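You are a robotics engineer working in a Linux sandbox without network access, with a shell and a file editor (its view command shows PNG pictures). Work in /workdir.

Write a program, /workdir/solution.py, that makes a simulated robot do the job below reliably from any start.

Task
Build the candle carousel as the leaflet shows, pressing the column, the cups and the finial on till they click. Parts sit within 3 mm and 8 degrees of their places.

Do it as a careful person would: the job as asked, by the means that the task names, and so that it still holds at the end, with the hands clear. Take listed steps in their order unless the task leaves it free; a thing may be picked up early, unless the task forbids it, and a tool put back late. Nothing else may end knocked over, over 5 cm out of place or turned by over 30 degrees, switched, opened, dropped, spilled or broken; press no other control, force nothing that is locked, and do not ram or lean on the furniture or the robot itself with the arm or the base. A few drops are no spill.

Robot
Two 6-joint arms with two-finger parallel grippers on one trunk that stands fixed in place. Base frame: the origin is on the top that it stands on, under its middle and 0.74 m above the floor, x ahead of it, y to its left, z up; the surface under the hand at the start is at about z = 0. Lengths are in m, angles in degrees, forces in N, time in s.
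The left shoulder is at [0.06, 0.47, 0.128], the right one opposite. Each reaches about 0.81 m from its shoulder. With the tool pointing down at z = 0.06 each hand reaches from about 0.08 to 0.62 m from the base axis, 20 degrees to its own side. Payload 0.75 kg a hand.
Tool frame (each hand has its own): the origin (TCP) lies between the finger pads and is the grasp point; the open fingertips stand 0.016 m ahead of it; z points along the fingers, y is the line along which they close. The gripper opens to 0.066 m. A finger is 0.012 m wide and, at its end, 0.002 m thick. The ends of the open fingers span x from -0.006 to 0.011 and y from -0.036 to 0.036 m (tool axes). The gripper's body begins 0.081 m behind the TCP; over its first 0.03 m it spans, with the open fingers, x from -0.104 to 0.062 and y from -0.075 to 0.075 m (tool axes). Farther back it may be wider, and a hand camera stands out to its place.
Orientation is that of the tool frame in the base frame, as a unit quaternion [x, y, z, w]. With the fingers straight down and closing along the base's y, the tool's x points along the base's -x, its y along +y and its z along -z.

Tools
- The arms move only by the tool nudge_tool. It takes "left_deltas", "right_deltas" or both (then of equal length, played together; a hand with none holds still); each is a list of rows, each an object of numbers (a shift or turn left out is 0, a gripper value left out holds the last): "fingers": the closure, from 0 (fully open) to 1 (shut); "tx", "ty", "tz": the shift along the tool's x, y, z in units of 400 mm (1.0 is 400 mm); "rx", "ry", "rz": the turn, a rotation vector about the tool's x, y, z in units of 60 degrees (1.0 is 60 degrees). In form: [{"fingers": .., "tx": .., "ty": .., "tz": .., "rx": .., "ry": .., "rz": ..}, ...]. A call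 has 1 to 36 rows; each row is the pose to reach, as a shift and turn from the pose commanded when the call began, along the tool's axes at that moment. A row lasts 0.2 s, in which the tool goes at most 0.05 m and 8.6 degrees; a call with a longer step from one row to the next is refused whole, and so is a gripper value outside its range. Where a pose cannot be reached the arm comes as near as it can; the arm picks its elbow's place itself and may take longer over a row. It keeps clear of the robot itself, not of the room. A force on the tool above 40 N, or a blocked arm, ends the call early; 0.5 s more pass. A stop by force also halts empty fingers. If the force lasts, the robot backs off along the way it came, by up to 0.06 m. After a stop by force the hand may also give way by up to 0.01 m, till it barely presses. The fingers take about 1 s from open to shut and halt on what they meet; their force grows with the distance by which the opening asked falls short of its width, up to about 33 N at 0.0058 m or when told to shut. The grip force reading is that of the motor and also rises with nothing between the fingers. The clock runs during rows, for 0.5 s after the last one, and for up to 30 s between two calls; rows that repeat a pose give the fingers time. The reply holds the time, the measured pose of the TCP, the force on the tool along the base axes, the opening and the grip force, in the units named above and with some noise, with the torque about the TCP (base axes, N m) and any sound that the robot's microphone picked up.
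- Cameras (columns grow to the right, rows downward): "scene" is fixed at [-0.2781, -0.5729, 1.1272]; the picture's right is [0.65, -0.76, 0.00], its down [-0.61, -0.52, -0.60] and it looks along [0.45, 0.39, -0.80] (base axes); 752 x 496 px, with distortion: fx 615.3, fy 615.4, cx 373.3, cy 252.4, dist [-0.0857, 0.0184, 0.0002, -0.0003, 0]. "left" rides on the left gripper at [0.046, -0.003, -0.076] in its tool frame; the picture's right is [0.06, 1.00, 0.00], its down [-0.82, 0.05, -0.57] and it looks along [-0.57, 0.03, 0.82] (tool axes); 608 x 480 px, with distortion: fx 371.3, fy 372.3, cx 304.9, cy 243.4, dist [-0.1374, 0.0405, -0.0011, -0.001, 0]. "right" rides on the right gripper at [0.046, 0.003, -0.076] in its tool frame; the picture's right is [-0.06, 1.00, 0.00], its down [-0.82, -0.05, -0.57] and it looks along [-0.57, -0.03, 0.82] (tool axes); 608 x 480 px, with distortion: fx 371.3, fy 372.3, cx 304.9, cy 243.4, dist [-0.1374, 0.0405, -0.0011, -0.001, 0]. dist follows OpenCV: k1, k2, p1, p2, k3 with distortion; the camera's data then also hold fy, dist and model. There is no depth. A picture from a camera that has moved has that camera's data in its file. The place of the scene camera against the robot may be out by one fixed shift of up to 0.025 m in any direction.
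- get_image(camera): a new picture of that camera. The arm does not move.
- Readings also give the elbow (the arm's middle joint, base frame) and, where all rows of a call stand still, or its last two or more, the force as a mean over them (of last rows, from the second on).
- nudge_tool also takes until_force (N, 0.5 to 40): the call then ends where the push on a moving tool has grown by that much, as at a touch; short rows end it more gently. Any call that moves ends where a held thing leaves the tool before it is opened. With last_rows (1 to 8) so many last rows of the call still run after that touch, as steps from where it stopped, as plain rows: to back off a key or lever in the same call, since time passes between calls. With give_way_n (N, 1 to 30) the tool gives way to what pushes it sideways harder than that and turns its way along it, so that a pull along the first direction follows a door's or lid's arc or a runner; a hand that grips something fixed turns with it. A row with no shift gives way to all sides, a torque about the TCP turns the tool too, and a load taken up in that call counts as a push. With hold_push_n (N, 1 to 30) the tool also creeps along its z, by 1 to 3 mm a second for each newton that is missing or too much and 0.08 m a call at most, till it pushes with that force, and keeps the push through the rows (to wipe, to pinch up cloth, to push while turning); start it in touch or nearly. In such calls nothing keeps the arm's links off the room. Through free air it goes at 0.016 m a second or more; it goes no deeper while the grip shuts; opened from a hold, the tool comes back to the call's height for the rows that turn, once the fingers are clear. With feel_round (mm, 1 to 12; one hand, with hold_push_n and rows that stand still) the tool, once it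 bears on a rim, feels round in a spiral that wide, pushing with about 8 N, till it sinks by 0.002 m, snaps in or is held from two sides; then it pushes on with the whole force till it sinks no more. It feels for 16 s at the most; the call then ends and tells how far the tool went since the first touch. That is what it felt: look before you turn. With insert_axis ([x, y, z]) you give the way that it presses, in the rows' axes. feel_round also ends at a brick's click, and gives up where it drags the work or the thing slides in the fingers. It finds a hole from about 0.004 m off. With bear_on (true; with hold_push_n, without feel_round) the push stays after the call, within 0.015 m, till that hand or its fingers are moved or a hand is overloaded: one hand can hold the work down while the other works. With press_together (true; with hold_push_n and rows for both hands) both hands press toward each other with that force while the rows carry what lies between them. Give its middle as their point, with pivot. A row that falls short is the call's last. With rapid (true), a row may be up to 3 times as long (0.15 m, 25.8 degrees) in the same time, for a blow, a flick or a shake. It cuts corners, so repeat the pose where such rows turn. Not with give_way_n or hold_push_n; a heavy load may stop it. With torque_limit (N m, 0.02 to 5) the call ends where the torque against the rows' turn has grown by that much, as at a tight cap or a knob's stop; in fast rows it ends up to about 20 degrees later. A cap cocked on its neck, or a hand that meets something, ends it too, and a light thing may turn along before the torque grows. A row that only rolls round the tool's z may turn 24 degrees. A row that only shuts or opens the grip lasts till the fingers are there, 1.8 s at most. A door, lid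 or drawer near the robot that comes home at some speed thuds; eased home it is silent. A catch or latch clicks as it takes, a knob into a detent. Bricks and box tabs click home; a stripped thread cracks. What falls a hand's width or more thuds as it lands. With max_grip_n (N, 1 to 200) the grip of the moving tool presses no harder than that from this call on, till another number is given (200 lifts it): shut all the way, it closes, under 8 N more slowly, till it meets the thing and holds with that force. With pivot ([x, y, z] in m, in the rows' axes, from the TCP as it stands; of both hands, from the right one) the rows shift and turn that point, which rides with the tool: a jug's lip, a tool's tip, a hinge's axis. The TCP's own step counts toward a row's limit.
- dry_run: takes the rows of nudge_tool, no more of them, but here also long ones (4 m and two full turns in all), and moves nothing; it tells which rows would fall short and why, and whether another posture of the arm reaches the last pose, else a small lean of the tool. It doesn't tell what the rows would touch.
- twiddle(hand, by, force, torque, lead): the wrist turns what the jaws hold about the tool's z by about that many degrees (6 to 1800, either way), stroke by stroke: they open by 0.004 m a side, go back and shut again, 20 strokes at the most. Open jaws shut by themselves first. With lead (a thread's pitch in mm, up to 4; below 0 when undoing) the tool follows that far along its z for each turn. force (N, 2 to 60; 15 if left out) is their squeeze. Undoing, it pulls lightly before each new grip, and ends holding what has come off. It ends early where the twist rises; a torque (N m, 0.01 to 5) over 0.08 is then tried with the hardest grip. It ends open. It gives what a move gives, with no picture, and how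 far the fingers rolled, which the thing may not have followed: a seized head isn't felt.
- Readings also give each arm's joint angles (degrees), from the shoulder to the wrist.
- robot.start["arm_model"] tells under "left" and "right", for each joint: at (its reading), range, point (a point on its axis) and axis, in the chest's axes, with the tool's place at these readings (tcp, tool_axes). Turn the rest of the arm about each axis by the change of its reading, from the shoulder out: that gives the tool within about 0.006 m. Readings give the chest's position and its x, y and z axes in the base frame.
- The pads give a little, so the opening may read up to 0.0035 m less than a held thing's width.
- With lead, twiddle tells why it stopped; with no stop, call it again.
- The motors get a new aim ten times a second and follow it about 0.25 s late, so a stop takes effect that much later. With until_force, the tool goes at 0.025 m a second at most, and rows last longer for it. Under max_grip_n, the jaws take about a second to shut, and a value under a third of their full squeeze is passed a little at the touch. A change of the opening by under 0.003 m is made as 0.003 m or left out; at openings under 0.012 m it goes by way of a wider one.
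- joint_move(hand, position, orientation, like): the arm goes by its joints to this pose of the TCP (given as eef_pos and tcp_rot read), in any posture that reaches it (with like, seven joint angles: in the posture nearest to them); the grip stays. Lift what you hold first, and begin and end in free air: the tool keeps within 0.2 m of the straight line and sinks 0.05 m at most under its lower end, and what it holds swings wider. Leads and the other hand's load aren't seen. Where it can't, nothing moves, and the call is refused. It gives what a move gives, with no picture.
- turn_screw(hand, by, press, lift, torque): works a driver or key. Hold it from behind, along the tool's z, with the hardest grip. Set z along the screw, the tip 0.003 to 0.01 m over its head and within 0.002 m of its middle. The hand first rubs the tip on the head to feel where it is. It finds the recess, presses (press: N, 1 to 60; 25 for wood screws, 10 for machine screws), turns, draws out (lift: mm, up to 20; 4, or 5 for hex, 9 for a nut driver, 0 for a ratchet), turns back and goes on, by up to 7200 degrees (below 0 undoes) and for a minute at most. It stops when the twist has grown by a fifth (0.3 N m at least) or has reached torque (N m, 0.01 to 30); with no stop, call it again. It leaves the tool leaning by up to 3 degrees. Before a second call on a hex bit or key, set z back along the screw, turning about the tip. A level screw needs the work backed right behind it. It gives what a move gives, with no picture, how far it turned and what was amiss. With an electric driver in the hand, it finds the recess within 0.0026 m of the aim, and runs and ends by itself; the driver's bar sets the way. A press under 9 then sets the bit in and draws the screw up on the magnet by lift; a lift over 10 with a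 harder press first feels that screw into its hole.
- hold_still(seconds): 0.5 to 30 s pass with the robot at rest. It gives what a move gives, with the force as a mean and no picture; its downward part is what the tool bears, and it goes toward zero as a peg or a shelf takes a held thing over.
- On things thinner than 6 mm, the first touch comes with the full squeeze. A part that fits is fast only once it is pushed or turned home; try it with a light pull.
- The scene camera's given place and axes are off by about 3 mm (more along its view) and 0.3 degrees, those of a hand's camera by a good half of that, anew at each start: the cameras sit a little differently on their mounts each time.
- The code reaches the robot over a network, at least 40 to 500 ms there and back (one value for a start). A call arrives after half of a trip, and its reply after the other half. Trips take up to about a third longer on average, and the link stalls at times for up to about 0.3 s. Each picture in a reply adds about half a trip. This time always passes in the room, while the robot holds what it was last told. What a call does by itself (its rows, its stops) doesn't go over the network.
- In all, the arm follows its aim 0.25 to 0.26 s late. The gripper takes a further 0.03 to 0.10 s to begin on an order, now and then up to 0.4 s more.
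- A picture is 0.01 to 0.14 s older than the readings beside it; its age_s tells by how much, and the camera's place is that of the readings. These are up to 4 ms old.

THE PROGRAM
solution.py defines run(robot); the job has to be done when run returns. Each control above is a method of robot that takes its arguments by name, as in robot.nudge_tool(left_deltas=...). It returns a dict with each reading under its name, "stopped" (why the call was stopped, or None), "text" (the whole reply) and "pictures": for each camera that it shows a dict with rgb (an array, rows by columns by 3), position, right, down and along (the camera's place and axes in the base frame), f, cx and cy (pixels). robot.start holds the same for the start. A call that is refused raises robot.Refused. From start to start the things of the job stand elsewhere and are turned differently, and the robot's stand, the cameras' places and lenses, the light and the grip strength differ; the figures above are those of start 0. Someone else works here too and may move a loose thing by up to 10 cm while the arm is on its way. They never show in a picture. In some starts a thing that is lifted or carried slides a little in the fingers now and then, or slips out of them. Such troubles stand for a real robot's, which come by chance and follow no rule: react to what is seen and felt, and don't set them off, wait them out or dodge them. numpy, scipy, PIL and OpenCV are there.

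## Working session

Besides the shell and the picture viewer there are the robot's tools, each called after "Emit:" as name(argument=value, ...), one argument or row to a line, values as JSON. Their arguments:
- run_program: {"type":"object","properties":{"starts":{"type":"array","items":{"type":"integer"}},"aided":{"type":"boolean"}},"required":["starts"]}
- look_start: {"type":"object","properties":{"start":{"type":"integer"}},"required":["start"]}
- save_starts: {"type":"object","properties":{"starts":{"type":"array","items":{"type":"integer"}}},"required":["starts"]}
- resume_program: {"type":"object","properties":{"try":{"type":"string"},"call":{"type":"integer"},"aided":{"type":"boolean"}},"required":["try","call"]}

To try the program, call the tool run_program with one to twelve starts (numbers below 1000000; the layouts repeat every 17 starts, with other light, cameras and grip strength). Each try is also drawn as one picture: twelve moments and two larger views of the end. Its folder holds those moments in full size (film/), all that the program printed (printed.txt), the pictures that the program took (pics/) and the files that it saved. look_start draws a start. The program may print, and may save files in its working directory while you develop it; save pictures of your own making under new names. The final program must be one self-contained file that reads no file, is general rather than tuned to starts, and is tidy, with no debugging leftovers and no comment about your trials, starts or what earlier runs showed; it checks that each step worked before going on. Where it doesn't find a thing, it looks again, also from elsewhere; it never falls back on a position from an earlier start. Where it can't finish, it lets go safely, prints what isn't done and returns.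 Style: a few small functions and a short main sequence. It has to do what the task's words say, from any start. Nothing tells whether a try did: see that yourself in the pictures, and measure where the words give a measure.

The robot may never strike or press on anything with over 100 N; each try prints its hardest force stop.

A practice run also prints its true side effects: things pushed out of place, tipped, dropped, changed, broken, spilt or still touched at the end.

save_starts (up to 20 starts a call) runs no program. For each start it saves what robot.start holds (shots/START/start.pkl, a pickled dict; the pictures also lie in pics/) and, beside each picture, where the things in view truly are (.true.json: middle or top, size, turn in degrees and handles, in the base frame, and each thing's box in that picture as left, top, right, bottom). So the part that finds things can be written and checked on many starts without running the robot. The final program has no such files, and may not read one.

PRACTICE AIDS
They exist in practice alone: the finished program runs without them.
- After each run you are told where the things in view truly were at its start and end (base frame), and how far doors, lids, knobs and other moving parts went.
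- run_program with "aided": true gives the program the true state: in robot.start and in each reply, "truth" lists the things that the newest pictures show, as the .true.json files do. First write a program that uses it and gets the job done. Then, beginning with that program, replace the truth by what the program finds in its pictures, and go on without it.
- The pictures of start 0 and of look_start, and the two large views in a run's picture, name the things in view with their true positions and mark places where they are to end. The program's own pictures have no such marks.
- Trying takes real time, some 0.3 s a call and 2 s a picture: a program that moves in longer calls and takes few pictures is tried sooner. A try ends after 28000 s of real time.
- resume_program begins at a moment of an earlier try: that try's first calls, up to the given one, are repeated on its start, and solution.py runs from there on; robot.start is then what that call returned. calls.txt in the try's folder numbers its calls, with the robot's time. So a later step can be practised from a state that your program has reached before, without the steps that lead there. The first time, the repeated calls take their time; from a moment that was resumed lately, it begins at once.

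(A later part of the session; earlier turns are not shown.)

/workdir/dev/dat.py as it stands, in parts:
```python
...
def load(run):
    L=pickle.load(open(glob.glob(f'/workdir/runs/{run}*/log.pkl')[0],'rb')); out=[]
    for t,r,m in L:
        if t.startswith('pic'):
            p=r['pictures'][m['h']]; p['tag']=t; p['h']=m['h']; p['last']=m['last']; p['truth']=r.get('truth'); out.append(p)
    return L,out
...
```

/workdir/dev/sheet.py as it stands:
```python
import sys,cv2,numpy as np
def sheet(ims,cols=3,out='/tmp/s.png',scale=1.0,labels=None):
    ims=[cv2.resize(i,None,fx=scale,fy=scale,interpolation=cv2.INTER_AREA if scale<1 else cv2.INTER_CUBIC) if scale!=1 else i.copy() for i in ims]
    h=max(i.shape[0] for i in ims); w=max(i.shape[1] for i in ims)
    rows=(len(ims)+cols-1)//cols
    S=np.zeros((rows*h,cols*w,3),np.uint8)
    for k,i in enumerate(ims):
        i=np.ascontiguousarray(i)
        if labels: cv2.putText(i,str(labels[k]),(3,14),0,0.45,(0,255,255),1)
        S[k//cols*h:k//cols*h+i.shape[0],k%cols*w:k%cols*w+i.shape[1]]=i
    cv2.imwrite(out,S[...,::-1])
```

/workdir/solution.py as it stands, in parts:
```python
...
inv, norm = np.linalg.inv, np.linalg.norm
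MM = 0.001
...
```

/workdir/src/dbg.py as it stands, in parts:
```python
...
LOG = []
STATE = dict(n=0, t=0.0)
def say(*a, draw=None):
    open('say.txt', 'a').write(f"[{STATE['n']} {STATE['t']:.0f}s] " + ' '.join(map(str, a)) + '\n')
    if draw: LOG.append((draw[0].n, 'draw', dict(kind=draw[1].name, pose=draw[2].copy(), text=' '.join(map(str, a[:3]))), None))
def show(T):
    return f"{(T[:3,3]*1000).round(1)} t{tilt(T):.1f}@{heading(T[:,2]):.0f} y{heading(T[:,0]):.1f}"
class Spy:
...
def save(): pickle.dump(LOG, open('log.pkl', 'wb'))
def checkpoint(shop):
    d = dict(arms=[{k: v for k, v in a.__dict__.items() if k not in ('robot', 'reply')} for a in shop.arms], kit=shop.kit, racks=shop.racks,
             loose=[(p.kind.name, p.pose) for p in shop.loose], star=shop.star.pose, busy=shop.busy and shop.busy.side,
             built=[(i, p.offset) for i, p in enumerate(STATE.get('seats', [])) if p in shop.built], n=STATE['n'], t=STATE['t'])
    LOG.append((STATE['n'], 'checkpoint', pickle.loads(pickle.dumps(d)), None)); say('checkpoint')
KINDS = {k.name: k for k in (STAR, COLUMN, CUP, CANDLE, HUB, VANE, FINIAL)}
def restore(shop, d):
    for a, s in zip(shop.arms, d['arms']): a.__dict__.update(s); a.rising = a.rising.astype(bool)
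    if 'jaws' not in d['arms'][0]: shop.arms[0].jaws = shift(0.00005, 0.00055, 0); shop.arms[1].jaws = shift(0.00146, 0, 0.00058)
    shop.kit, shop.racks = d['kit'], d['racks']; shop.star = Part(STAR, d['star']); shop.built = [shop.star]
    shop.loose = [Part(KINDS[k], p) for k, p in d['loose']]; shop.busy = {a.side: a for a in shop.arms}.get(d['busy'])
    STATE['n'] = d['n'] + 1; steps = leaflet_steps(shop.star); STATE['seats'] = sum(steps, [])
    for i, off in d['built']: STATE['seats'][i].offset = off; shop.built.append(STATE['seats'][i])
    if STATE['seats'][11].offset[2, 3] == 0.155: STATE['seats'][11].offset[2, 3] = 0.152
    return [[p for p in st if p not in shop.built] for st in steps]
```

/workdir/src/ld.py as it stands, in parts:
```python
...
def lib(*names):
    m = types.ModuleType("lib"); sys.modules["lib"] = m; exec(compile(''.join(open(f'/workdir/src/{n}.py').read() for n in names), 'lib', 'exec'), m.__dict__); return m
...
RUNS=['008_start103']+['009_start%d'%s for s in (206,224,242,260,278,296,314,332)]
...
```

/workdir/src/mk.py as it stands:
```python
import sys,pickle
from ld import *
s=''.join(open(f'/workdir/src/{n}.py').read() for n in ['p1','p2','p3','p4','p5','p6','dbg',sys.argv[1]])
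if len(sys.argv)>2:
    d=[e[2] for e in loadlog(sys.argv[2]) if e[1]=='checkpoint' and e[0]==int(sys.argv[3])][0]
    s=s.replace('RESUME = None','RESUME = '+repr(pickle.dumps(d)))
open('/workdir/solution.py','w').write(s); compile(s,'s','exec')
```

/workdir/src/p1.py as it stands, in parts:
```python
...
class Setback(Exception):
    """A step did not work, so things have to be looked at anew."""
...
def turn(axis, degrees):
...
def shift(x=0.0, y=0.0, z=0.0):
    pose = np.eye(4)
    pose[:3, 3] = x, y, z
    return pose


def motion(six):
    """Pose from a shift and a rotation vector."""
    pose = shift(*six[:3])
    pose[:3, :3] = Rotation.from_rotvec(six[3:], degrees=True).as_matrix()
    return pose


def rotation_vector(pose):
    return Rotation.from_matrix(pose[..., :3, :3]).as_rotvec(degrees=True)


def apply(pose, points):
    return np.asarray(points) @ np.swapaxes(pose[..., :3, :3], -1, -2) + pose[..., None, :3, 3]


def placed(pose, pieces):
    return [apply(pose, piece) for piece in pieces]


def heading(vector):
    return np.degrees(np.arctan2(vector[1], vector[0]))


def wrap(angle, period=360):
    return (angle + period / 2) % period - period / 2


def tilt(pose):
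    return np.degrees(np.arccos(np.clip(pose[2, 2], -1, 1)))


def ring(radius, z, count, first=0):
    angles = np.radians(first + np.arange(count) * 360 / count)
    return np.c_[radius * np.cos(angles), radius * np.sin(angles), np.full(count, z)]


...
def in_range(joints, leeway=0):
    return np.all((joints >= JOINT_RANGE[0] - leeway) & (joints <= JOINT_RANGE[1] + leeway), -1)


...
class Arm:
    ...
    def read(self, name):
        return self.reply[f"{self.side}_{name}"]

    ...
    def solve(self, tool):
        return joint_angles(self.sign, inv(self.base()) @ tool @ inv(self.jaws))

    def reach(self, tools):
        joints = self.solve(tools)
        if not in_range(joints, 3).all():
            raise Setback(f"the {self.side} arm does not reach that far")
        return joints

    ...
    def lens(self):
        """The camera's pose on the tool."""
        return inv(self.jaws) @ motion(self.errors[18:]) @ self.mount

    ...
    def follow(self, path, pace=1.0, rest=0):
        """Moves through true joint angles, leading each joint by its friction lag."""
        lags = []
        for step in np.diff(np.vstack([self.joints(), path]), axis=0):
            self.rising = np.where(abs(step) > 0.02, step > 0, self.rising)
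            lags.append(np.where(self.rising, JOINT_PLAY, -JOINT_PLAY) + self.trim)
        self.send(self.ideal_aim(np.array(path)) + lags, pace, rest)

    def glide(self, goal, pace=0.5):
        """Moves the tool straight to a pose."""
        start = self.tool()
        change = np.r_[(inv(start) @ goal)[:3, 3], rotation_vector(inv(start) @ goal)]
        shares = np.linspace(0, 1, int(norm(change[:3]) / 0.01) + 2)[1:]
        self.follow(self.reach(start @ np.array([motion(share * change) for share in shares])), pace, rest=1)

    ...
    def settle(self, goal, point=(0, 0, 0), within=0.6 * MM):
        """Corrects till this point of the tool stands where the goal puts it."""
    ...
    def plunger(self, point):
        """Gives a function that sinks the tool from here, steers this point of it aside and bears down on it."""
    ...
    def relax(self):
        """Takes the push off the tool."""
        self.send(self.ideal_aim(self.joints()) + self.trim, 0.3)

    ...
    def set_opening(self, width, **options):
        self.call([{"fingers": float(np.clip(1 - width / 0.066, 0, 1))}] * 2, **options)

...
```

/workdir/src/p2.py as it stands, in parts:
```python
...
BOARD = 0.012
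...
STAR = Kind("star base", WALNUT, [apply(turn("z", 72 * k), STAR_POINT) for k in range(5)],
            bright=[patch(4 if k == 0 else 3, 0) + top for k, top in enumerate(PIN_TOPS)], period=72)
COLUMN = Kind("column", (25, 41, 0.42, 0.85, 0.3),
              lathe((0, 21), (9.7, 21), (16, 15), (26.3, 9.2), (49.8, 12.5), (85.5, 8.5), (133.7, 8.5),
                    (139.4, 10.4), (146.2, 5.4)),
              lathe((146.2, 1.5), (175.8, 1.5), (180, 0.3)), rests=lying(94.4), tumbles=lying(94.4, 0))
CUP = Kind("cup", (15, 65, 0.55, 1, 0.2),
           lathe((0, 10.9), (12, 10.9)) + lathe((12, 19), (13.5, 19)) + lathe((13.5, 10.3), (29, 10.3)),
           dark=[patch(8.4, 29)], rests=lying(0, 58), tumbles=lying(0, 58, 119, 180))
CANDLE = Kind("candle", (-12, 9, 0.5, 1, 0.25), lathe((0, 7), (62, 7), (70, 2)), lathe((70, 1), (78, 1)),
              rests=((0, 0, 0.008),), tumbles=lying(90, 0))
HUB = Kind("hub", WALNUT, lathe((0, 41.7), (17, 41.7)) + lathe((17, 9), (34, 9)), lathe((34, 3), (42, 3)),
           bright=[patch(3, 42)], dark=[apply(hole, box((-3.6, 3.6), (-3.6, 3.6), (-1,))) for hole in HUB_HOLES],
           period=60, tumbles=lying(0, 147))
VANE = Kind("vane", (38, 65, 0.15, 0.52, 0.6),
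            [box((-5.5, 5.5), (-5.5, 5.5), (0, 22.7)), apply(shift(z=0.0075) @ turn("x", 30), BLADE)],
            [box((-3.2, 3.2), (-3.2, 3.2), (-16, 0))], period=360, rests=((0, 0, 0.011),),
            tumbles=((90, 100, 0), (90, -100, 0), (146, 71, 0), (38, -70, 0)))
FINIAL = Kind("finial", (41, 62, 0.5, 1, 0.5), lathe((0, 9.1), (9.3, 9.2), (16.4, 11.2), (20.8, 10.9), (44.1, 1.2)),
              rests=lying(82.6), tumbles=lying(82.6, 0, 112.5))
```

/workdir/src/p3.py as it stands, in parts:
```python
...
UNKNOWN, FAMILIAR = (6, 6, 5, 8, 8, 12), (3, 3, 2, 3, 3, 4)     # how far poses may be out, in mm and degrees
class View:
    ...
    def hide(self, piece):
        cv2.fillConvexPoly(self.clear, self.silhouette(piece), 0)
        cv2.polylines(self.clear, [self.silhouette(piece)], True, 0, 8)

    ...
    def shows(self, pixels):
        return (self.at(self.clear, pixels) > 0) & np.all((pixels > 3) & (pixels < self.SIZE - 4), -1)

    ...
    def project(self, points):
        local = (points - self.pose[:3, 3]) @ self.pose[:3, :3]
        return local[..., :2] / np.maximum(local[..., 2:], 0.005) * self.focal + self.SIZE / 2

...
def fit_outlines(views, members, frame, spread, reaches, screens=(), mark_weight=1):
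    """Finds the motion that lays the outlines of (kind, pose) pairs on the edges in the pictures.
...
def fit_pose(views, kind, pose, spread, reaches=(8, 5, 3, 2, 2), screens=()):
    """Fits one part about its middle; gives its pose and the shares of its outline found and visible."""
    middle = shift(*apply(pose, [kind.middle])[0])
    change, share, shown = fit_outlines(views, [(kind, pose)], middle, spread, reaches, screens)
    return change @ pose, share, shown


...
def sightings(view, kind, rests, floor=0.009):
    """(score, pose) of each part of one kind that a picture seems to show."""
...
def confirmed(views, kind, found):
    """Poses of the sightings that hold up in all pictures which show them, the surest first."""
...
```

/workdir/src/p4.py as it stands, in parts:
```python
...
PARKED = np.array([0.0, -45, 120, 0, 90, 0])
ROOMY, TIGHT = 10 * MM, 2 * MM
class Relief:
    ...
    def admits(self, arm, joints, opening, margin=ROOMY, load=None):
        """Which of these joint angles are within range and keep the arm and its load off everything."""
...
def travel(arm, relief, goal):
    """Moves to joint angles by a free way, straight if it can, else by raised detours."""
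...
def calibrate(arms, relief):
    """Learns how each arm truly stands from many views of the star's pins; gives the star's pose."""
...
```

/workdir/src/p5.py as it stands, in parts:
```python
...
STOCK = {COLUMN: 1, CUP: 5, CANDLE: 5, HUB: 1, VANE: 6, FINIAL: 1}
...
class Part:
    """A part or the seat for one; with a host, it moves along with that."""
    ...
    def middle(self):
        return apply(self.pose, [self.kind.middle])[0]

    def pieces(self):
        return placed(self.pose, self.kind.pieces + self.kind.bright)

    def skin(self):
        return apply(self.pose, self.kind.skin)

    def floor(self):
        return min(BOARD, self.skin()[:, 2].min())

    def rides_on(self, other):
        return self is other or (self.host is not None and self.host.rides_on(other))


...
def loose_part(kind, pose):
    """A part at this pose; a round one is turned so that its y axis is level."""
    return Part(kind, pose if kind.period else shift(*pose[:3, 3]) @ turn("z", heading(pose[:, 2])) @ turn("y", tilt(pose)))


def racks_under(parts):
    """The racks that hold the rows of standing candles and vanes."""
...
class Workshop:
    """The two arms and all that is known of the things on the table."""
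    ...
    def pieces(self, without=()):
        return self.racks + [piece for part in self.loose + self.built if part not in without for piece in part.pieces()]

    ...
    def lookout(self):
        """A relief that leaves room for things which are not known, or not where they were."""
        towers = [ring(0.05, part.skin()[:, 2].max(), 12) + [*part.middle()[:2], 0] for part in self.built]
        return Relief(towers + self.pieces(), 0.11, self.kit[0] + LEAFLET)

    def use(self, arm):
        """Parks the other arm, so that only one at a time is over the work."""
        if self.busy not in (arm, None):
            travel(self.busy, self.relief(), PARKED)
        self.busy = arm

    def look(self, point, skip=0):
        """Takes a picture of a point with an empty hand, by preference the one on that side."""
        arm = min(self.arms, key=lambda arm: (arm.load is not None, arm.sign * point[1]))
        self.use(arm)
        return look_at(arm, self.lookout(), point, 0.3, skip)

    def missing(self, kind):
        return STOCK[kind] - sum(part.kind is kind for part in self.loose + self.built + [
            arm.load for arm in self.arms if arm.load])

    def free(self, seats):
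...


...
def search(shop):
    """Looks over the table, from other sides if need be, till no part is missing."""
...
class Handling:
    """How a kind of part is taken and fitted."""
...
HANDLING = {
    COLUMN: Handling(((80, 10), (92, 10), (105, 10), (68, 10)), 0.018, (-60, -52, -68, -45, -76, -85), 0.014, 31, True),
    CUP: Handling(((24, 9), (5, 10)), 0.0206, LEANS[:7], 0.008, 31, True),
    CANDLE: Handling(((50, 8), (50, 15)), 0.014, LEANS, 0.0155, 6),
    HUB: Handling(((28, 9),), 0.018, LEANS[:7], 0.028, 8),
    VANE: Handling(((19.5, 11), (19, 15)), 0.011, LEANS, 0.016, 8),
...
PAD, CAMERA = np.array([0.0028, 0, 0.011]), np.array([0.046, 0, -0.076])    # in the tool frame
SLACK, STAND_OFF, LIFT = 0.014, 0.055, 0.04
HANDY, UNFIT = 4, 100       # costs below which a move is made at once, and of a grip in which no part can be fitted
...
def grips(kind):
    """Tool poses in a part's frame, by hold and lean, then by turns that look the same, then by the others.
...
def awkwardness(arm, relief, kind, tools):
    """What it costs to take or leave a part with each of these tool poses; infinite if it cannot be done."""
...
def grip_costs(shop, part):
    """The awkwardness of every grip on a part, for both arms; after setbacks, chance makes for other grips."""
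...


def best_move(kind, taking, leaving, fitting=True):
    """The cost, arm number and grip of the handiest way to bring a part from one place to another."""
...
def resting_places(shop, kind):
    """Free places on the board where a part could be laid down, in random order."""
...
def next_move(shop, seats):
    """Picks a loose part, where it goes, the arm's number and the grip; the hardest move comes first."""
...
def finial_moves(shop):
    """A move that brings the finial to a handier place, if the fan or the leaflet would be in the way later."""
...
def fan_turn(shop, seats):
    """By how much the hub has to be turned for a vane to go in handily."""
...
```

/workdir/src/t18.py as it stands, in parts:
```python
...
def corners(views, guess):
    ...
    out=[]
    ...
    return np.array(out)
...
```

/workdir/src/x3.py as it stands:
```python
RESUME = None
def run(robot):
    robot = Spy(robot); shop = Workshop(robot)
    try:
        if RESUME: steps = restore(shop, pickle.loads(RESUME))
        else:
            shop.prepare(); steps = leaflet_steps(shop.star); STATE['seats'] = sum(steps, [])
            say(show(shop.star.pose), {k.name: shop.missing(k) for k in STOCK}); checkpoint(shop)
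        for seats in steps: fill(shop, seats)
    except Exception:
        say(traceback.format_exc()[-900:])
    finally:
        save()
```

```bash
cd /workdir/src; cat > p6.py <<'E'


# --------------------------------------------------------- looking closely

NEAR_REACHES = (16, 10, 6, 4, 3, 2, 2)          # how far edges are sought in close views, pixels, round by round
HOST_SPREAD = {STAR: (3, 3, 1, 0.1, 0.1, 2), CUP: (0.7, 0.7, 0.3, 0.5, 0.5, 0),
               COLUMN: (0.5, 0.5, 0.5, 1, 1, 0), HUB: (1.5, 1.5, 1.5, 2, 2, 10)}


def open_wide(arm, relief):
    """Opens the fingers as far as there is room, for a better view."""
    for opening in (0.066, 0.054, 0.044):
        if relief.admits(arm, arm.joints(), opening, 3 * TIGHT)[0]:
            return arm.set_opening(opening)


def refit(shop, part, views):
    """Updates a loose part's pose from close by; it counts as missing if the last picture lacks it."""
    screens = shop.pieces([part])
    pose, _, _ = fit_pose(views, part.kind, part.pose, FAMILIAR, NEAR_REACHES, screens)
    _, share, shown = fit_pose(views[-1:], part.kind, pose, FAMILIAR, (3, 2), screens)
    say("refit", part.kind.name, f"{share:.2f} {shown:.2f}", (pose - part.pose)[:3, 3] / MM, show(pose), draw=(views[-1], part.kind, pose))
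    if share < 0.55:
        shop.loose.remove(part)
        raise Setback(f"a {part.kind.name} is not where it was")
    part.pose = loose_part(part.kind, pose).pose


def refit_host(shop, host, views):
    """Updates the pose of a built part together with all that rides on it."""
    group = [part for part in shop.built if part.rides_on(host)]
    frame, fits = host.pose, []
    for swing in sorted(range(-180, 180, 12), key=abs) if host.kind is HUB else (0,):
        start = frame @ turn("z", swing) @ inv(frame)
        change, share, shown = fit_outlines(views, [(part.kind, start @ part.pose) for part in group], frame,
                                            HOST_SPREAD[host.kind], NEAR_REACHES[1:], shop.pieces(group), 3)
        fits.append((share - abs(swing) / 2000, shown, change @ start @ host.pose))
        if share > 0.72:
            break
    share, shown, pose = max(fits, key=lambda fit: fit[0])
    say("host", host.kind.name, f"{share:.2f} {shown:.2f}", (pose - host.pose)[:3, 3] / MM, show(pose), len(fits), draw=(views[-1], host.kind, pose))
    if share < 0.45 and shown > 0.05:
        raise Setback(f"the {host.kind.name} is not where it was")
    host.pose = pose


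def squared(kind, held):
    """The pose in the hand that a part takes when the pads close on it."""
    axis = held[:3, 2]
    swing = np.cross(axis, axis * [1, 0, 1] / norm(axis[::2]))
    centre = apply(held, apply(inv(held), [PAD]) * [0, 0, 1])[0]
    held = shift(*centre * [1, 0, 1]) @ motion(np.r_[0, 0, 0, np.degrees(swing)]) @ shift(*-centre) @ held
    return held @ turn("z", wrap(heading(held[1, :2]), 90)) if kind is VANE else held


def has_load(arm):
    return arm.read("opening") > HANDLING[arm.load.kind].width - 6 * MM


def check_hold(arm):
    """Measures how the load lies in the hand; gives the picture with the load masked."""
    kind = arm.load.kind
    if not has_load(arm):
        raise Setback(f"the {kind.name} is not in the hand")
    view, fits, held = arm.look(), [], squared(kind, arm.load.pose)
    tool = view.pose @ inv(arm.lens())
    frame = tool @ shift(*PAD) @ turn("y", np.degrees(np.arctan2(held[0, 2], held[2, 2])))
    for slide, swing in itertools.product((0, -5 * MM, 5 * MM, -10 * MM), (0, 12, -12, 25, -25)):
        pose = frame @ shift(z=slide) @ turn("y", swing) @ inv(frame) @ tool @ held
        spread = (1.5, 0.2, 1.5, 0.7, 3, 1 if kind.period else 0)
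        change, share, shown = fit_outlines([view], [(kind, pose)], frame, spread, NEAR_REACHES)
        fits.append((share - 0.12 * bool(fits), change @ pose))
        if fits[-1][0] > 0.75:
            break
    share, pose = max(fits, key=lambda fit: fit[0])
    say("hold", kind.name, f"{share:.2f} {shown:.2f} {len(fits)} open {arm.read('opening')}", (inv(tool) @ pose - held)[:3, 3] / MM, rotation_vector(inv(tool) @ pose @ inv(held)), draw=(view, kind, pose))
    arm.load.pose = inv(tool) @ pose
    for piece in placed(pose, kind.pieces):
        view.hide(piece)
    return view


def examine(shop, seat, views):
    """Notes whether a part sits in this seat, lies there amiss or is not there."""
    screens = shop.pieces([seat])
    pose, share, shown = fit_pose(views, seat.kind, seat.pose, FAMILIAR, NEAR_REACHES, screens)
    off = inv(seat.pose) @ pose
    say("examine", seat.kind.name, f"{share:.2f} {shown:.2f}", off[:3, 3] / MM, f"{tilt(off):.1f}", draw=(views[-1], seat.kind, pose))
    there = share > (0.4 if seat in shop.built else 0.62)
    amiss = norm(off[:3, 3]) > 4.5 * MM or tilt(off) > 10 or HANDLING[seat.kind].clicks
    if shown > 0.2 and seat in shop.built and (not there or (amiss and share > 0.62)):
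        shop.built.remove(seat)
    if shown > 0.2 and there and shop.missing(seat.kind) and seat not in shop.built:
        shop.loose.append(loose_part(seat.kind, pose)) if amiss else shop.built.append(seat)


# ------------------------------------------------------- taking and fitting

HUB_TIPPING, CAPTURE = 2.5, 1.5 * MM            # how far the hub tips under a push, and a peg may be off its hole


def nearest_grip(part, tool, grip):
    """The tool pose for a grip, turned about a round part's axis to lie nearest to the given one."""
    tools = part.pose @ turn("z", np.arange(0, 360, part.kind.period or 1)) @ grip
    return tools[norm(rotation_vector(inv(tool) @ tools), axis=1).argmin()]


def close_in(arm, tool):
    arm.settle(tool @ shift(z=-0.017), within=1.5 * MM)
    arm.glide(tool @ shift(z=-0.003), 0.25)
    arm.settle(tool, within=0.8 * MM)


def take(shop, arm, part, grip):
    """Picks a loose part up."""
    tool = part.pose @ grip
    travel(arm, shop.relief(), arm.solve(tool @ shift(z=-STAND_OFF)))
    open_wide(arm, shop.relief([part], part.floor()))
    views = [arm.look()]
    refit(shop, part, views)
    arm.set_opening(HANDLING[part.kind].width + SLACK)
    arm.glide(nearest_grip(part, tool, grip) @ shift(z=-0.022))
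    refit(shop, part, views + [arm.look()])
    tool = nearest_grip(part, tool, grip)
    close_in(arm, tool)
    say("grasp err", (inv(tool) @ arm.tool())[:3, 3] / MM, arm.read("wrist_force"), arm.joints())
    shop.loose.remove(part)
    arm.load, arm.clicked = Part(part.kind, squared(part.kind, inv(arm.tool()) @ part.pose)), False
    arm.set_opening(0)
    arm.glide(shift(z=LIFT) @ tool, 0.25)


def let_go(arm):
    width, arm.load = HANDLING[arm.load.kind].width, None
    arm.set_opening(width + SLACK)
    arm.glide(arm.tool() @ shift(z=-STAND_OFF), 0.3)


def best_place(shop, arm, places):
    """The first of these places that the arm can bring its load to, with the handiest turn about its axis."""
    spins = turn("z", np.arange(0, 360, arm.load.kind.period or 5))
    for place in places:
        costs = awkwardness(arm, shop.relief(floor=place.floor()), place.kind, place.pose @ spins @ inv(arm.load.pose))
        if np.isfinite(costs.min()):
            return place, spins[costs.argmin()]
    raise Setback(f"the {arm.load.kind.name} cannot be set down as it is held")


def spy_on_host(shop, arm, seat, tool, view):
    """Moves to where the camera sees the seat and its host past the fingers and the load."""
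    steps = shop.dice.uniform([-70, -90, -90, 0, -35, 0], [20, 90, 20, 0, 15, 0], (600, 6)) * shop.dice.random((600, 1))
    tools = np.array([tool @ motion(step * [MM, MM, MM, 1, 1, 1]) for step in steps])
    rim = apply(seat.pose, np.r_[ring(0.016, 0, 12), ring(0.004, HANDLING[seat.kind].entry, 12)])
    host, relief, joints, merit = seat.host.skin()[::5], shop.relief(), arm.solve(tools), -norm(steps, axis=1) / 400
    for index, camera in enumerate(tools @ arm.lens()):
        view.pose = camera
        merit[index] += 0.7 * view.shows(view.project(rim)).mean() + view.shows(view.project(host)).mean()
    merit[~relief.admits(arm, joints, arm.read("opening"), ROOMY, arm.load.skin())] = -np.inf
    if np.isinf(merit.max()):
        raise Setback(f"the seat of the {seat.kind.name} cannot be looked at")
    travel(arm, relief, joints[merit.argmax()])


def sink(arm, how, tip, goal):
    """Lowers a point of the tool to the goal, steering while it is free and pressing where it is held up.

    Tells whether it went home, and where it first touched."""
    def gap():
        return apply(arm.tool(), [tip])[0] - goal

    plunge, height = arm.plunger(tip), gap()[2]
    depth, aside, force, touch, waits = 0, np.zeros(2), 0, None, 4
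    while not arm.clicked and arm.read("wrist_force")[2] < how.press + 3 and gap()[2] > -9 * MM:
        held_up = depth - (height - gap()[2]) > 4.5 * MM
        if touch is None and (held_up or gap()[2] < how.entry - MM):
            touch = gap()[:2]
        if touch is None:
            aside -= 0.7 * gap()[:2]
        if held_up:
            force += how.press / 7
        elif touch is None and waits and gap()[2] < how.entry + 5 * MM and norm(gap()[:2]) > 0.7 * MM:
            waits -= 1
        else:
            depth += 2.5 * MM
        half_way = 1.5 * MM < gap()[2] < how.entry - 5.5 * MM
        if force > how.press * (1.5 if how.clicks else 1 if half_way else 0.35):
            break
        plunge(depth, aside, force)
        say(f"  down {depth / MM:.1f} {force:.0f}", gap() / MM, arm.read("wrist_force"))
    home = arm.clicked if how.clicks else -9 * MM < gap()[2] < 2.5 * MM
    return home, gap()[:2] if touch is None else touch


def entry_pose(seat):
    """The pose in which a part is pushed into its seat; the hub tips toward a vane that bears on it."""
    if seat.kind is not VANE:
        return seat.pose
    return shift(*seat.pose[:3, 3]) @ turn("z", heading(seat.pose[:, 0])) @ turn("y", HUB_TIPPING)


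def insert(shop, arm, seat, spin):
    """Tries spot after spot round the seat, the likeliest first, till the load goes in."""
    def caught(spot):
        return np.exp(-(norm(spots - spot, axis=1) / CAPTURE) ** 4)

    how, foot = HANDLING[seat.kind], np.array([0, 0, seat.kind.corners[:, 2].min()])
    spots = np.mgrid[-4:4.1:0.5, -4:4.1:0.5].reshape(2, -1).T * MM
    odds = np.exp(-norm(spots, axis=1) / MM)
    for _ in range(3 if how.clicks else 6):
        arm.glide(shift(z=how.entry + 12 * MM) @ entry_pose(seat) @ spin @ inv(arm.load.pose), 0.25)
        view = check_hold(arm)
        if seat.host.kind is HUB:
            refit_host(shop, seat.host, [view])
        spot = max(spots, key=lambda spot: caught(spot) @ odds)
        pose, tip = entry_pose(seat) @ spin, apply(arm.load.pose, [foot])[0]
        goal = apply(seat.pose, [foot + [0, 0, how.entry]])[0] + [*spot, -how.entry]
        hover = shift(*goal + [0, 0, how.entry + 10 * MM] - apply(pose, [foot])[0]) @ pose
        arm.settle(hover @ inv(arm.load.pose), tip, MM)
        say("hover", spot / MM, (apply(arm.tool(), [tip])[0] - goal) / MM, arm.joints())
        home, touch = sink(arm, how, tip, goal)
        say("touch", seat.kind.name, home, touch / MM, arm.read("wrist_force")[2])
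        arm.relax()
        if home:
            return
        odds *= 1 - 0.85 * caught(spot + touch)
    raise Setback(f"the {seat.kind.name} does not go into its seat")


def fit(shop, arm, seat, spin, view):
    """Carries the load to a seat, puts it in, lets go and looks whether it sits there."""
    spy_on_host(shop, arm, seat, shift(z=LIFT) @ seat.pose @ spin @ inv(arm.load.pose), view)
    views = [check_hold(arm)]
    if seat.host.kind in (CUP, COLUMN):
        refit_host(shop, shop.star, views)
    refit_host(shop, seat.host, views)
    travel(arm, shop.relief(), arm.reach(shift(z=LIFT) @ seat.pose @ spin @ inv(arm.load.pose)))
    insert(shop, arm, seat, spin)
    shop.built.append(seat)
    let_go(arm)
    open_wide(arm, shop.relief())
    views = [arm.look()]
    if seat.kind in (HUB, VANE):
        refit_host(shop, seat if seat.kind is HUB else seat.host, views)
    if not arm.clicked:
        examine(shop, seat, views)
    if seat not in shop.built:
        raise Setback(f"the {seat.kind.name} did not stay in its seat")


def lay_down(shop, arm, place, spin):
    """Sets the load down on the board and notes how it lies."""
    tool = place.pose @ spin @ inv(arm.load.pose)
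    travel(arm, shop.relief(), arm.reach(shift(z=LIFT) @ tool))
    arm.glide(shift(z=12 * MM) @ tool, 0.25)
    check_hold(arm)
    sink(arm, Handling((), 0, (), 0, 3), arm.load.middle(), place.middle())
    arm.relax()
    let_go(arm)
    shop.loose.append(place)
    open_wide(arm, shop.relief())
    refit(shop, place, [arm.look()])


def deliver(shop, arm, places):
    """Brings the load to the first of these places that it can go to, or else to any free place."""
    view = check_hold(arm)
    place, spin = best_place(shop, arm, itertools.chain(places, resting_places(shop, arm.load.kind)))
    say("to", show(place.pose), bool(place.host))
    fit(shop, arm, place, spin, view) if place.host else lay_down(shop, arm, place, spin)


def move(shop, part, place, number, grip):
    arm = shop.arms[number]
    say("MOVE", part.kind.name, arm.side, "from", show(part.pose), "to", show(place.pose), bool(place.host), "lean", round(np.degrees(np.arctan2(-grip[2, 0], -grip[2, 2]))))
    shop.use(arm)
    take(shop, arm, part, grip)
    deliver(shop, arm, [place])


def turn_fan(shop, hub, angle):
    """Turns the hub, by sixty degrees at the most, with a vane that lies loosely between the fingers."""
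    axis, options = shift(*hub.pose[:3, 3]), []
    arc = axis @ turn("z", np.linspace(0, np.clip(angle, -60, 60), 7)) @ inv(axis)
    astride = grips(VANE)[0][:, 0, ::2][grips(VANE)[1][:, ::2] < UNFIT]
    for vane, arm in itertools.product([part for part in shop.built if part.host is hub], shop.arms):
        tools = arc[:, None] @ vane.pose @ astride
        joints, relief = arm.solve(tools), shop.relief([part for part in shop.built if part.host is hub])
        costs = awkwardness(arm, shop.relief([vane]), VANE, tools[0]) + awkwardness(arm, relief, VANE, tools[-1])
        costs[~(in_range(joints).all(0) & (abs(np.diff(joints, axis=0)).max((0, 2)) < 25))] = np.inf
        options.append((costs.min(), arm, vane, astride[costs.argmin()]))
    cost, arm, vane, grip = min(options, key=lambda option: option[0], default=[np.inf] * 4)
    if np.isinf(cost):
        raise Setback("no hand can turn the hub")
    say("TURN", angle, cost, arm.side, show(vane.pose))
    shop.use(arm)
    travel(arm, shop.relief(), arm.solve(vane.pose @ grip @ shift(z=-STAND_OFF)))
    open_wide(arm, shop.relief())
    refit_host(shop, hub, [arm.look()])
    arm.set_opening(0.022)
    arm.glide(vane.pose @ grip @ shift(z=-0.022))
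    close_in(arm, vane.pose @ grip)
    arm.follow(arm.reach(arc[1:] @ vane.pose @ grip), 0.25, rest=1)
    hub.pose = arc[-1] @ hub.pose
    arm.glide(arm.tool() @ shift(z=-STAND_OFF), 0.3)
    open_wide(arm, shop.relief())
    refit_host(shop, hub, [arm.look()])
E
cat > p7.py <<'E'


# ------------------------------------------------------------------ the job

PATIENCE = 8        # setbacks in a row after which the work is given up


def prepare(shop):
    """Calibrates the arms and finds the star base and the parts."""
    high = shop.lookout()
    for arm in shop.arms:
        travel(arm, high, PARKED)
    shop.star.pose = calibrate(shop.arms, high)
    shop.built, shop.kit, shop.trouble_spot = [shop.star], shop.star.pose[:2, 3], None
    search(shop)
    shop.racks = racks_under(shop.loose)
    say(show(shop.star.pose), {kind.name: shop.missing(kind) for kind in STOCK}, [arm.jaws[:3, 3] / MM for arm in shop.arms])


def back_off(shop, arm):
    """Takes the arm out of the work; it keeps its load unless that is lost or has clicked home."""
    shop.trouble_spot = arm.tool()[:3, 3]
    if arm.load:
        arm.set_opening(0)
        if arm.clicked and HANDLING[arm.load.kind].clicks:
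            seats = [seat for seat in shop.free(sum(shop.steps, [])) if seat.kind is arm.load.kind]
            shop.built.append(min(seats, key=lambda seat: norm(seat.middle() - shop.trouble_spot)))
            let_go(arm)
        elif not has_load(arm):
            arm.load = None
    if not shop.relief().admits(arm, arm.joints(), arm.read("opening"), ROOMY, arm.load and arm.load.skin())[0]:
        with contextlib.suppress(Setback):
            arm.glide(shift(z=LIFT) @ arm.tool() if arm.load else arm.tool() @ shift(z=-0.03), 0.25)
    travel(arm, shop.relief(), PARKED)
    if not arm.load:
        arm.set_opening(0.066)


def find_star(shop, views):
    """Measures the star base where it was, or else where it has been moved to."""
    with contextlib.suppress(Setback):
        return refit_host(shop, shop.star, views)
    found = [sighting for view in views for sighting in sightings(view, STAR, STAR.rests, BOARD)]
    for pose in confirmed(views, STAR, found):
        yaw = heading(shop.star.pose[:, 0])
        shop.star.pose = shift(*pose[:2, 3], BOARD) @ turn("z", yaw + wrap(heading(pose[:, 0]) - yaw, 72))
        return refit_host(shop, shop.star, views)
    raise Setback("the star base is not to be seen")


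def inspect(shop):
    """Looks at the carousel from both sides and notes what sits on it."""
    top = max(part.skin()[:, 2].max() for part in shop.built)
    point = np.r_[shop.star.pose[:2, 3], max(0.04, top - 0.1)]
    sides = (1, -1) if shop.busy is shop.arms[0] else (-1, 1)
    views = [shop.look(point + [0, 0.02 * side, 0], 2 * shop.stumbles + (side < 0), side) for side in sides]
    find_star(shop, views)
    for seats in shop.steps:
        for seat in seats:
            if seat.kind is HUB and seat in shop.built:
                with contextlib.suppress(Setback):
                    refit_host(shop, seat, views)
            bare = not any(part.host is seat for part in shop.built)
            if bare and not (seat in shop.built and HANDLING[seat.kind].clicks):
                examine(shop, seat, views)
        if shop.free(seats):
            break


def advance(shop, seats):
    """Makes the next move toward filling these seats."""
    for arm in shop.arms:
        if arm.load:
            shop.use(arm)
            return deliver(shop, arm, [seat for seat in seats if seat.kind is arm.load.kind and shop.stumbles % 3])
    if seats[0].kind is VANE and (angle := fan_turn(shop, seats)):
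        return turn_fan(shop, seats[0].host, angle)
    move(shop, *next_move(shop, seats))


def build(shop):
    """Works through the leaflet's steps from where the work stands, and checks the result."""
    for seats in shop.steps:
        if shop.free(seats) and seats[0].kind in (CUP, CANDLE, HUB) and not any(arm.load for arm in shop.arms):
            for early in finial_moves(shop):
                move(shop, *early)
        for _ in range(4 * len(seats) + 4):
            if count := len(shop.free(seats)):
                advance(shop, shop.free(seats))
                shop.stumbles *= len(shop.free(seats)) == count
                checkpoint(shop)
        if shop.free(seats):
            raise Setback(f"the moves do not bring the {seats[0].kind.name} to its seat")
    inspect(shop)
    if shop.free(sum(shop.steps, [])):
        raise Setback("a part has left its seat")


def take_stock(shop):
    """Finds out how things stand, at the start or after a setback."""
    if not shop.built:
        return prepare(shop)
    if shop.busy:
        back_off(shop, shop.busy)
    inspect(shop)
    search(shop)


def finish(shop, troubles):
    """Sets down what is still held, takes the hands clear and tells what is not done."""
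    for arm in shop.arms:
        with contextlib.suppress(*troubles):
            shop.use(arm)
            back_off(shop, arm)
            if arm.load:
                deliver(shop, arm, [])
                back_off(shop, arm)
    undone = [seat.kind.name for seat in shop.free(sum(shop.steps, []))]
    print("Not fitted: " + ", ".join(undone) if undone else "The carousel is built.")


def run(robot):
    shop, troubles = Workshop(robot), (Setback, robot.Refused)
    while shop.stumbles < PATIENCE:
        try:
            take_stock(shop)
            build(shop)
            break
        except troubles as trouble:
            print("Setback:", trouble)
            say("SETBACK", trouble)
            shop.stumbles += 1
    finish(shop, troubles)
E
python - <<'E'
s=open('p5.py').read()
s=s.replace('''    def look(self, point, skip=0):
        """Takes a picture of a point with an empty hand, by preference the one on that side."""
        arm = min(self.arms, key=lambda arm: (arm.load is not None, arm.sign * point[1]))''','''    def look(self, point, skip=0, side=None):
        """Takes a picture of a point with an empty hand, by preference the one on that side."""
        arm = min(self.arms, key=lambda arm: (arm.load is not None, arm.sign * (side or point[1])))''')
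open('p5.py','w').write(s)
s=open('dbg.py').read()
a=s.index('def checkpoint')
s=s[:a]+'''def checkpoint(shop):
    seats = sum(shop.steps, [])
    d = dict(arms=[{k: v for k, v in a.__dict__.items() if k not in ('robot', 'reply', 'load')} for a in shop.arms], kit=shop.kit, racks=shop.racks,
             loose=[(p.kind.name, p.pose) for p in shop.loose], star=shop.star.pose, busy=shop.busy and shop.busy.side,
             built=[(i, p.offset) for i, p in enumerate(seats) if p in shop.built], n=STATE['n'], t=STATE['t'],
             loads=[a.load and (a.load.kind.name, a.load.pose) for a in shop.arms], stumbles=shop.stumbles)
    LOG.append((STATE['n'], 'checkpoint', pickle.loads(pickle.dumps(d)), None)); say('checkpoint'); save()
KINDS = {k.name: k for k in (STAR, COLUMN, CUP, CANDLE, HUB, VANE, FINIAL)}
def restore(shop, d):
    for a, s, l in zip(shop.arms, d['arms'], d.get('loads', [None, None])): a.__dict__.update(s); a.rising = a.rising.astype(bool); a.load = l and Part(KINDS[l[0]], l[1])
    if 'jaws' not in d['arms'][0]: shop.arms[0].jaws = shift(0.00005, 0.00055, 0); shop.arms[1].jaws = shift(0.00146, 0, 0.00058)
    shop.kit, shop.racks = d['kit'], d['racks']; shop.star.pose = d['star']; shop.built = [shop.star]
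    shop.loose = [Part(KINDS[k], p) for k, p in d['loose']]; shop.busy = {a.side: a for a in shop.arms}.get(d['busy'])
    STATE['n'] = d['n'] + 1; seats = sum(shop.steps, []); shop.stumbles = d.get('stumbles', 0); STATE['skip'] = not d.get('setback')
    for i, off in d['built']: seats[i].offset = off; shop.built.append(seats[i])
'''
open('dbg.py','w').write(s)
open('x3.py','w').write('''RESUME = None
_run, _take_stock = run, take_stock
def take_stock(shop):
    global RESUME
    if RESUME: restore(shop, pickle.loads(RESUME)); RESUME = None
    elif shop.built: checkpoint(shop); LOG[-1][2]['setback'] = True
    if not STATE.pop('skip', False): _take_stock(shop); checkpoint(shop)
def run(robot):
    try: _run(Spy(robot))
    except Exception: say(traceback.format_exc()[-900:]); print('CRASH')
    finally: save()
''')
s=open('mk.py').read()
s=s.replace("'p6','dbg'","'p6','p7','dbg'").replace("s=s.replace('RESUME = None','RESUME = '+repr(pickle.dumps(d)))","s=s.replace('RESUME = None','RESUME = '+repr(pickle.dumps(d)),1)")
open('mk.py','w').write(s)
E
cat > t8.py <<'E'
from ld import *
import time,os
os.chdir('/tmp')
m=lib('p1','p2','p3','p4','p5','p6','p7','dbg'); m.say=lambda *a,**k:None; m.checkpoint=lambda s:None; m.inspect=lambda s:None
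F={**pickle.load(open('/tmp/found0.pkl','rb')),**pickle.load(open('/tmp/found1.pkl','rb'))}
class R: start=pickle.load(open('/workdir/shots/0/start.pkl','rb'))
def move(shop,part,place,a,g):
    global line,t
    c=m.best_move(part.kind,m.grip_costs(shop,part),m.grip_costs(shop,place),bool(place.host))[0]
    shop.loose.remove(part); line+=f" {part.kind.name[:3]}{'LR'[a]}{np.degrees(np.arctan2(-g[2,0],-g[2,2])):.0f}({c:.1f})"
    if place in sum(shop.steps,[]): shop.built.append(place)
    else: shop.loose.append(m.Part(part.kind,place.pose)); line+=f'*{(place.middle()[:2]*1000).round()}t{m.tilt(place.pose):.0f}'
    if time.time()-t>4: line+=f'<{time.time()-t:.0f}s>'
    t=time.time()
def turn_fan(shop,hub,angle):
    global line
    hub.offset=hub.offset@m.turn('z',np.clip(angle,-60,60)); line+=f' TURN{angle}'
m.move=move; m.turn_fan=turn_fan
for r in [RUNS[int(a)] for a in sys.argv[1:]]:
    shop=m.Workshop(R); s=F[r,'star base'][0]; shop.star.pose=m.shift(*s[:2,3],.012); shop.built=[shop.star]; shop.kit=s[:2,3]
    shop.loose=[m.loose_part(k,p) for k in m.STOCK for p in F[r,k.name]]; shop.racks=m.racks_under(shop.loose); line=r; t=time.time()
    if shop.missing(m.COLUMN): shop.built+=shop.steps[0]
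    try: m.build(shop)
    except m.Setback as e: line+=' !'+str(e)
    print(line)
E
(OMP_NUM_THREADS=1 python t8.py 0 1 2 3 8 > /tmp/o0 2>&1 & OMP_NUM_THREADS=1 python t8.py 4 5 6 7 > /tmp/o1 2>&1; wait); cat /tmp/o0 /tmp/o1 | tail -30
```

```text
008_start103 colL-60(0.1)<6s> finR-105(0.0)*[ 280. -277.]t83<7s> cupR30(0.4) cupR0(0.1) cupR0(0.0) cupR0(0.0) !no cup is to be seen
009_start206 colL-76(0.4) cupL30(0.5)<8s> cupR0(0.1) cupR0(0.0) cupR0(0.0) cupR0(0.0) finL105(0.0)*[444. 109.]t83<14s> canL30(0.4) canL30(0.4) canL0(0.1) canL0(0.1) !no candle is to be seen
009_start224 colR-60(1.7) cupR0(0.0) cupR0(0.0) cupR0(0.0) cupR0(0.0) !no cup is to be seen
009_start242 colL-60(0.1) cupR30(0.4) cupR0(0.2) cupL0(0.0) cupR0(0.0) cupR0(0.0) canR45(0.7) canL15(0.2) canL15(0.2) canL0(0.1) canL0(0.1) hubR15(0.4) vanR30(1.2) vanR30(1.2) vanR30(1.2) vanL45(1.4) vanL15(0.9) vanL15(0.6) finL-60(1.7)
009_start332 colL-68(0.3) finR45(0.0)*[475. -50.]t0 cupL30(0.4) cupR30(0.4) cupR15(0.2) cupR0(0.0) cupR0(0.0) canR45(0.6) canL15(0.2) canL15(0.2) canL0(0.1) canL0(0.1) hubR30(0.4) vanR30(1.2) vanR30(1.2) vanR30(1.2) vanL45(1.4) vanL15(1.0) vanL15(0.8) finR45(0.6)
009_start260 finL90(0.0)*[451. 142.]t83<11s> cupR15(0.2) cupR0(0.0) cupR0(0.0) !no cup is to be seen
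009_start278 colL-68(0.2)<4s> finR45(0.0)*[ 300. -190.]t83 cupR30(0.5) cupL15(0.3) cupR15(0.2) cupR15(0.2) !no cup is to be seen
009_start296 colL-60(0.1) cupR45(0.8) cupR0(0.0) cupR0(0.0) cupR0(0.0) cupR0(0.0) canR30(0.4) canL30(0.4) canL30(0.4) canL0(0.2) canL0(0.1) hubR15(0.2) vanL30(1.2) vanL30(1.2) vanL45(1.4) vanR15(0.5) vanR15(0.5) vanR15(0.5) finL-60(0.7)
009_start314 colL-68(0.2) finL52(1.1)*[489. 108.]t0 cupR30(0.4) cupL30(0.4) cupR15(0.2) cupR0(0.0) cupR0(0.0) canR45(0.6) canL15(0.2) canL15(0.2) canL0(0.1) canL0(0.1) hubR30(0.4) vanR30(1.2) vanR30(1.1) vanR30(1.1) vanL45(1.3) vanL15(1.0) vanL15(0.8) finL30(0.4)
```

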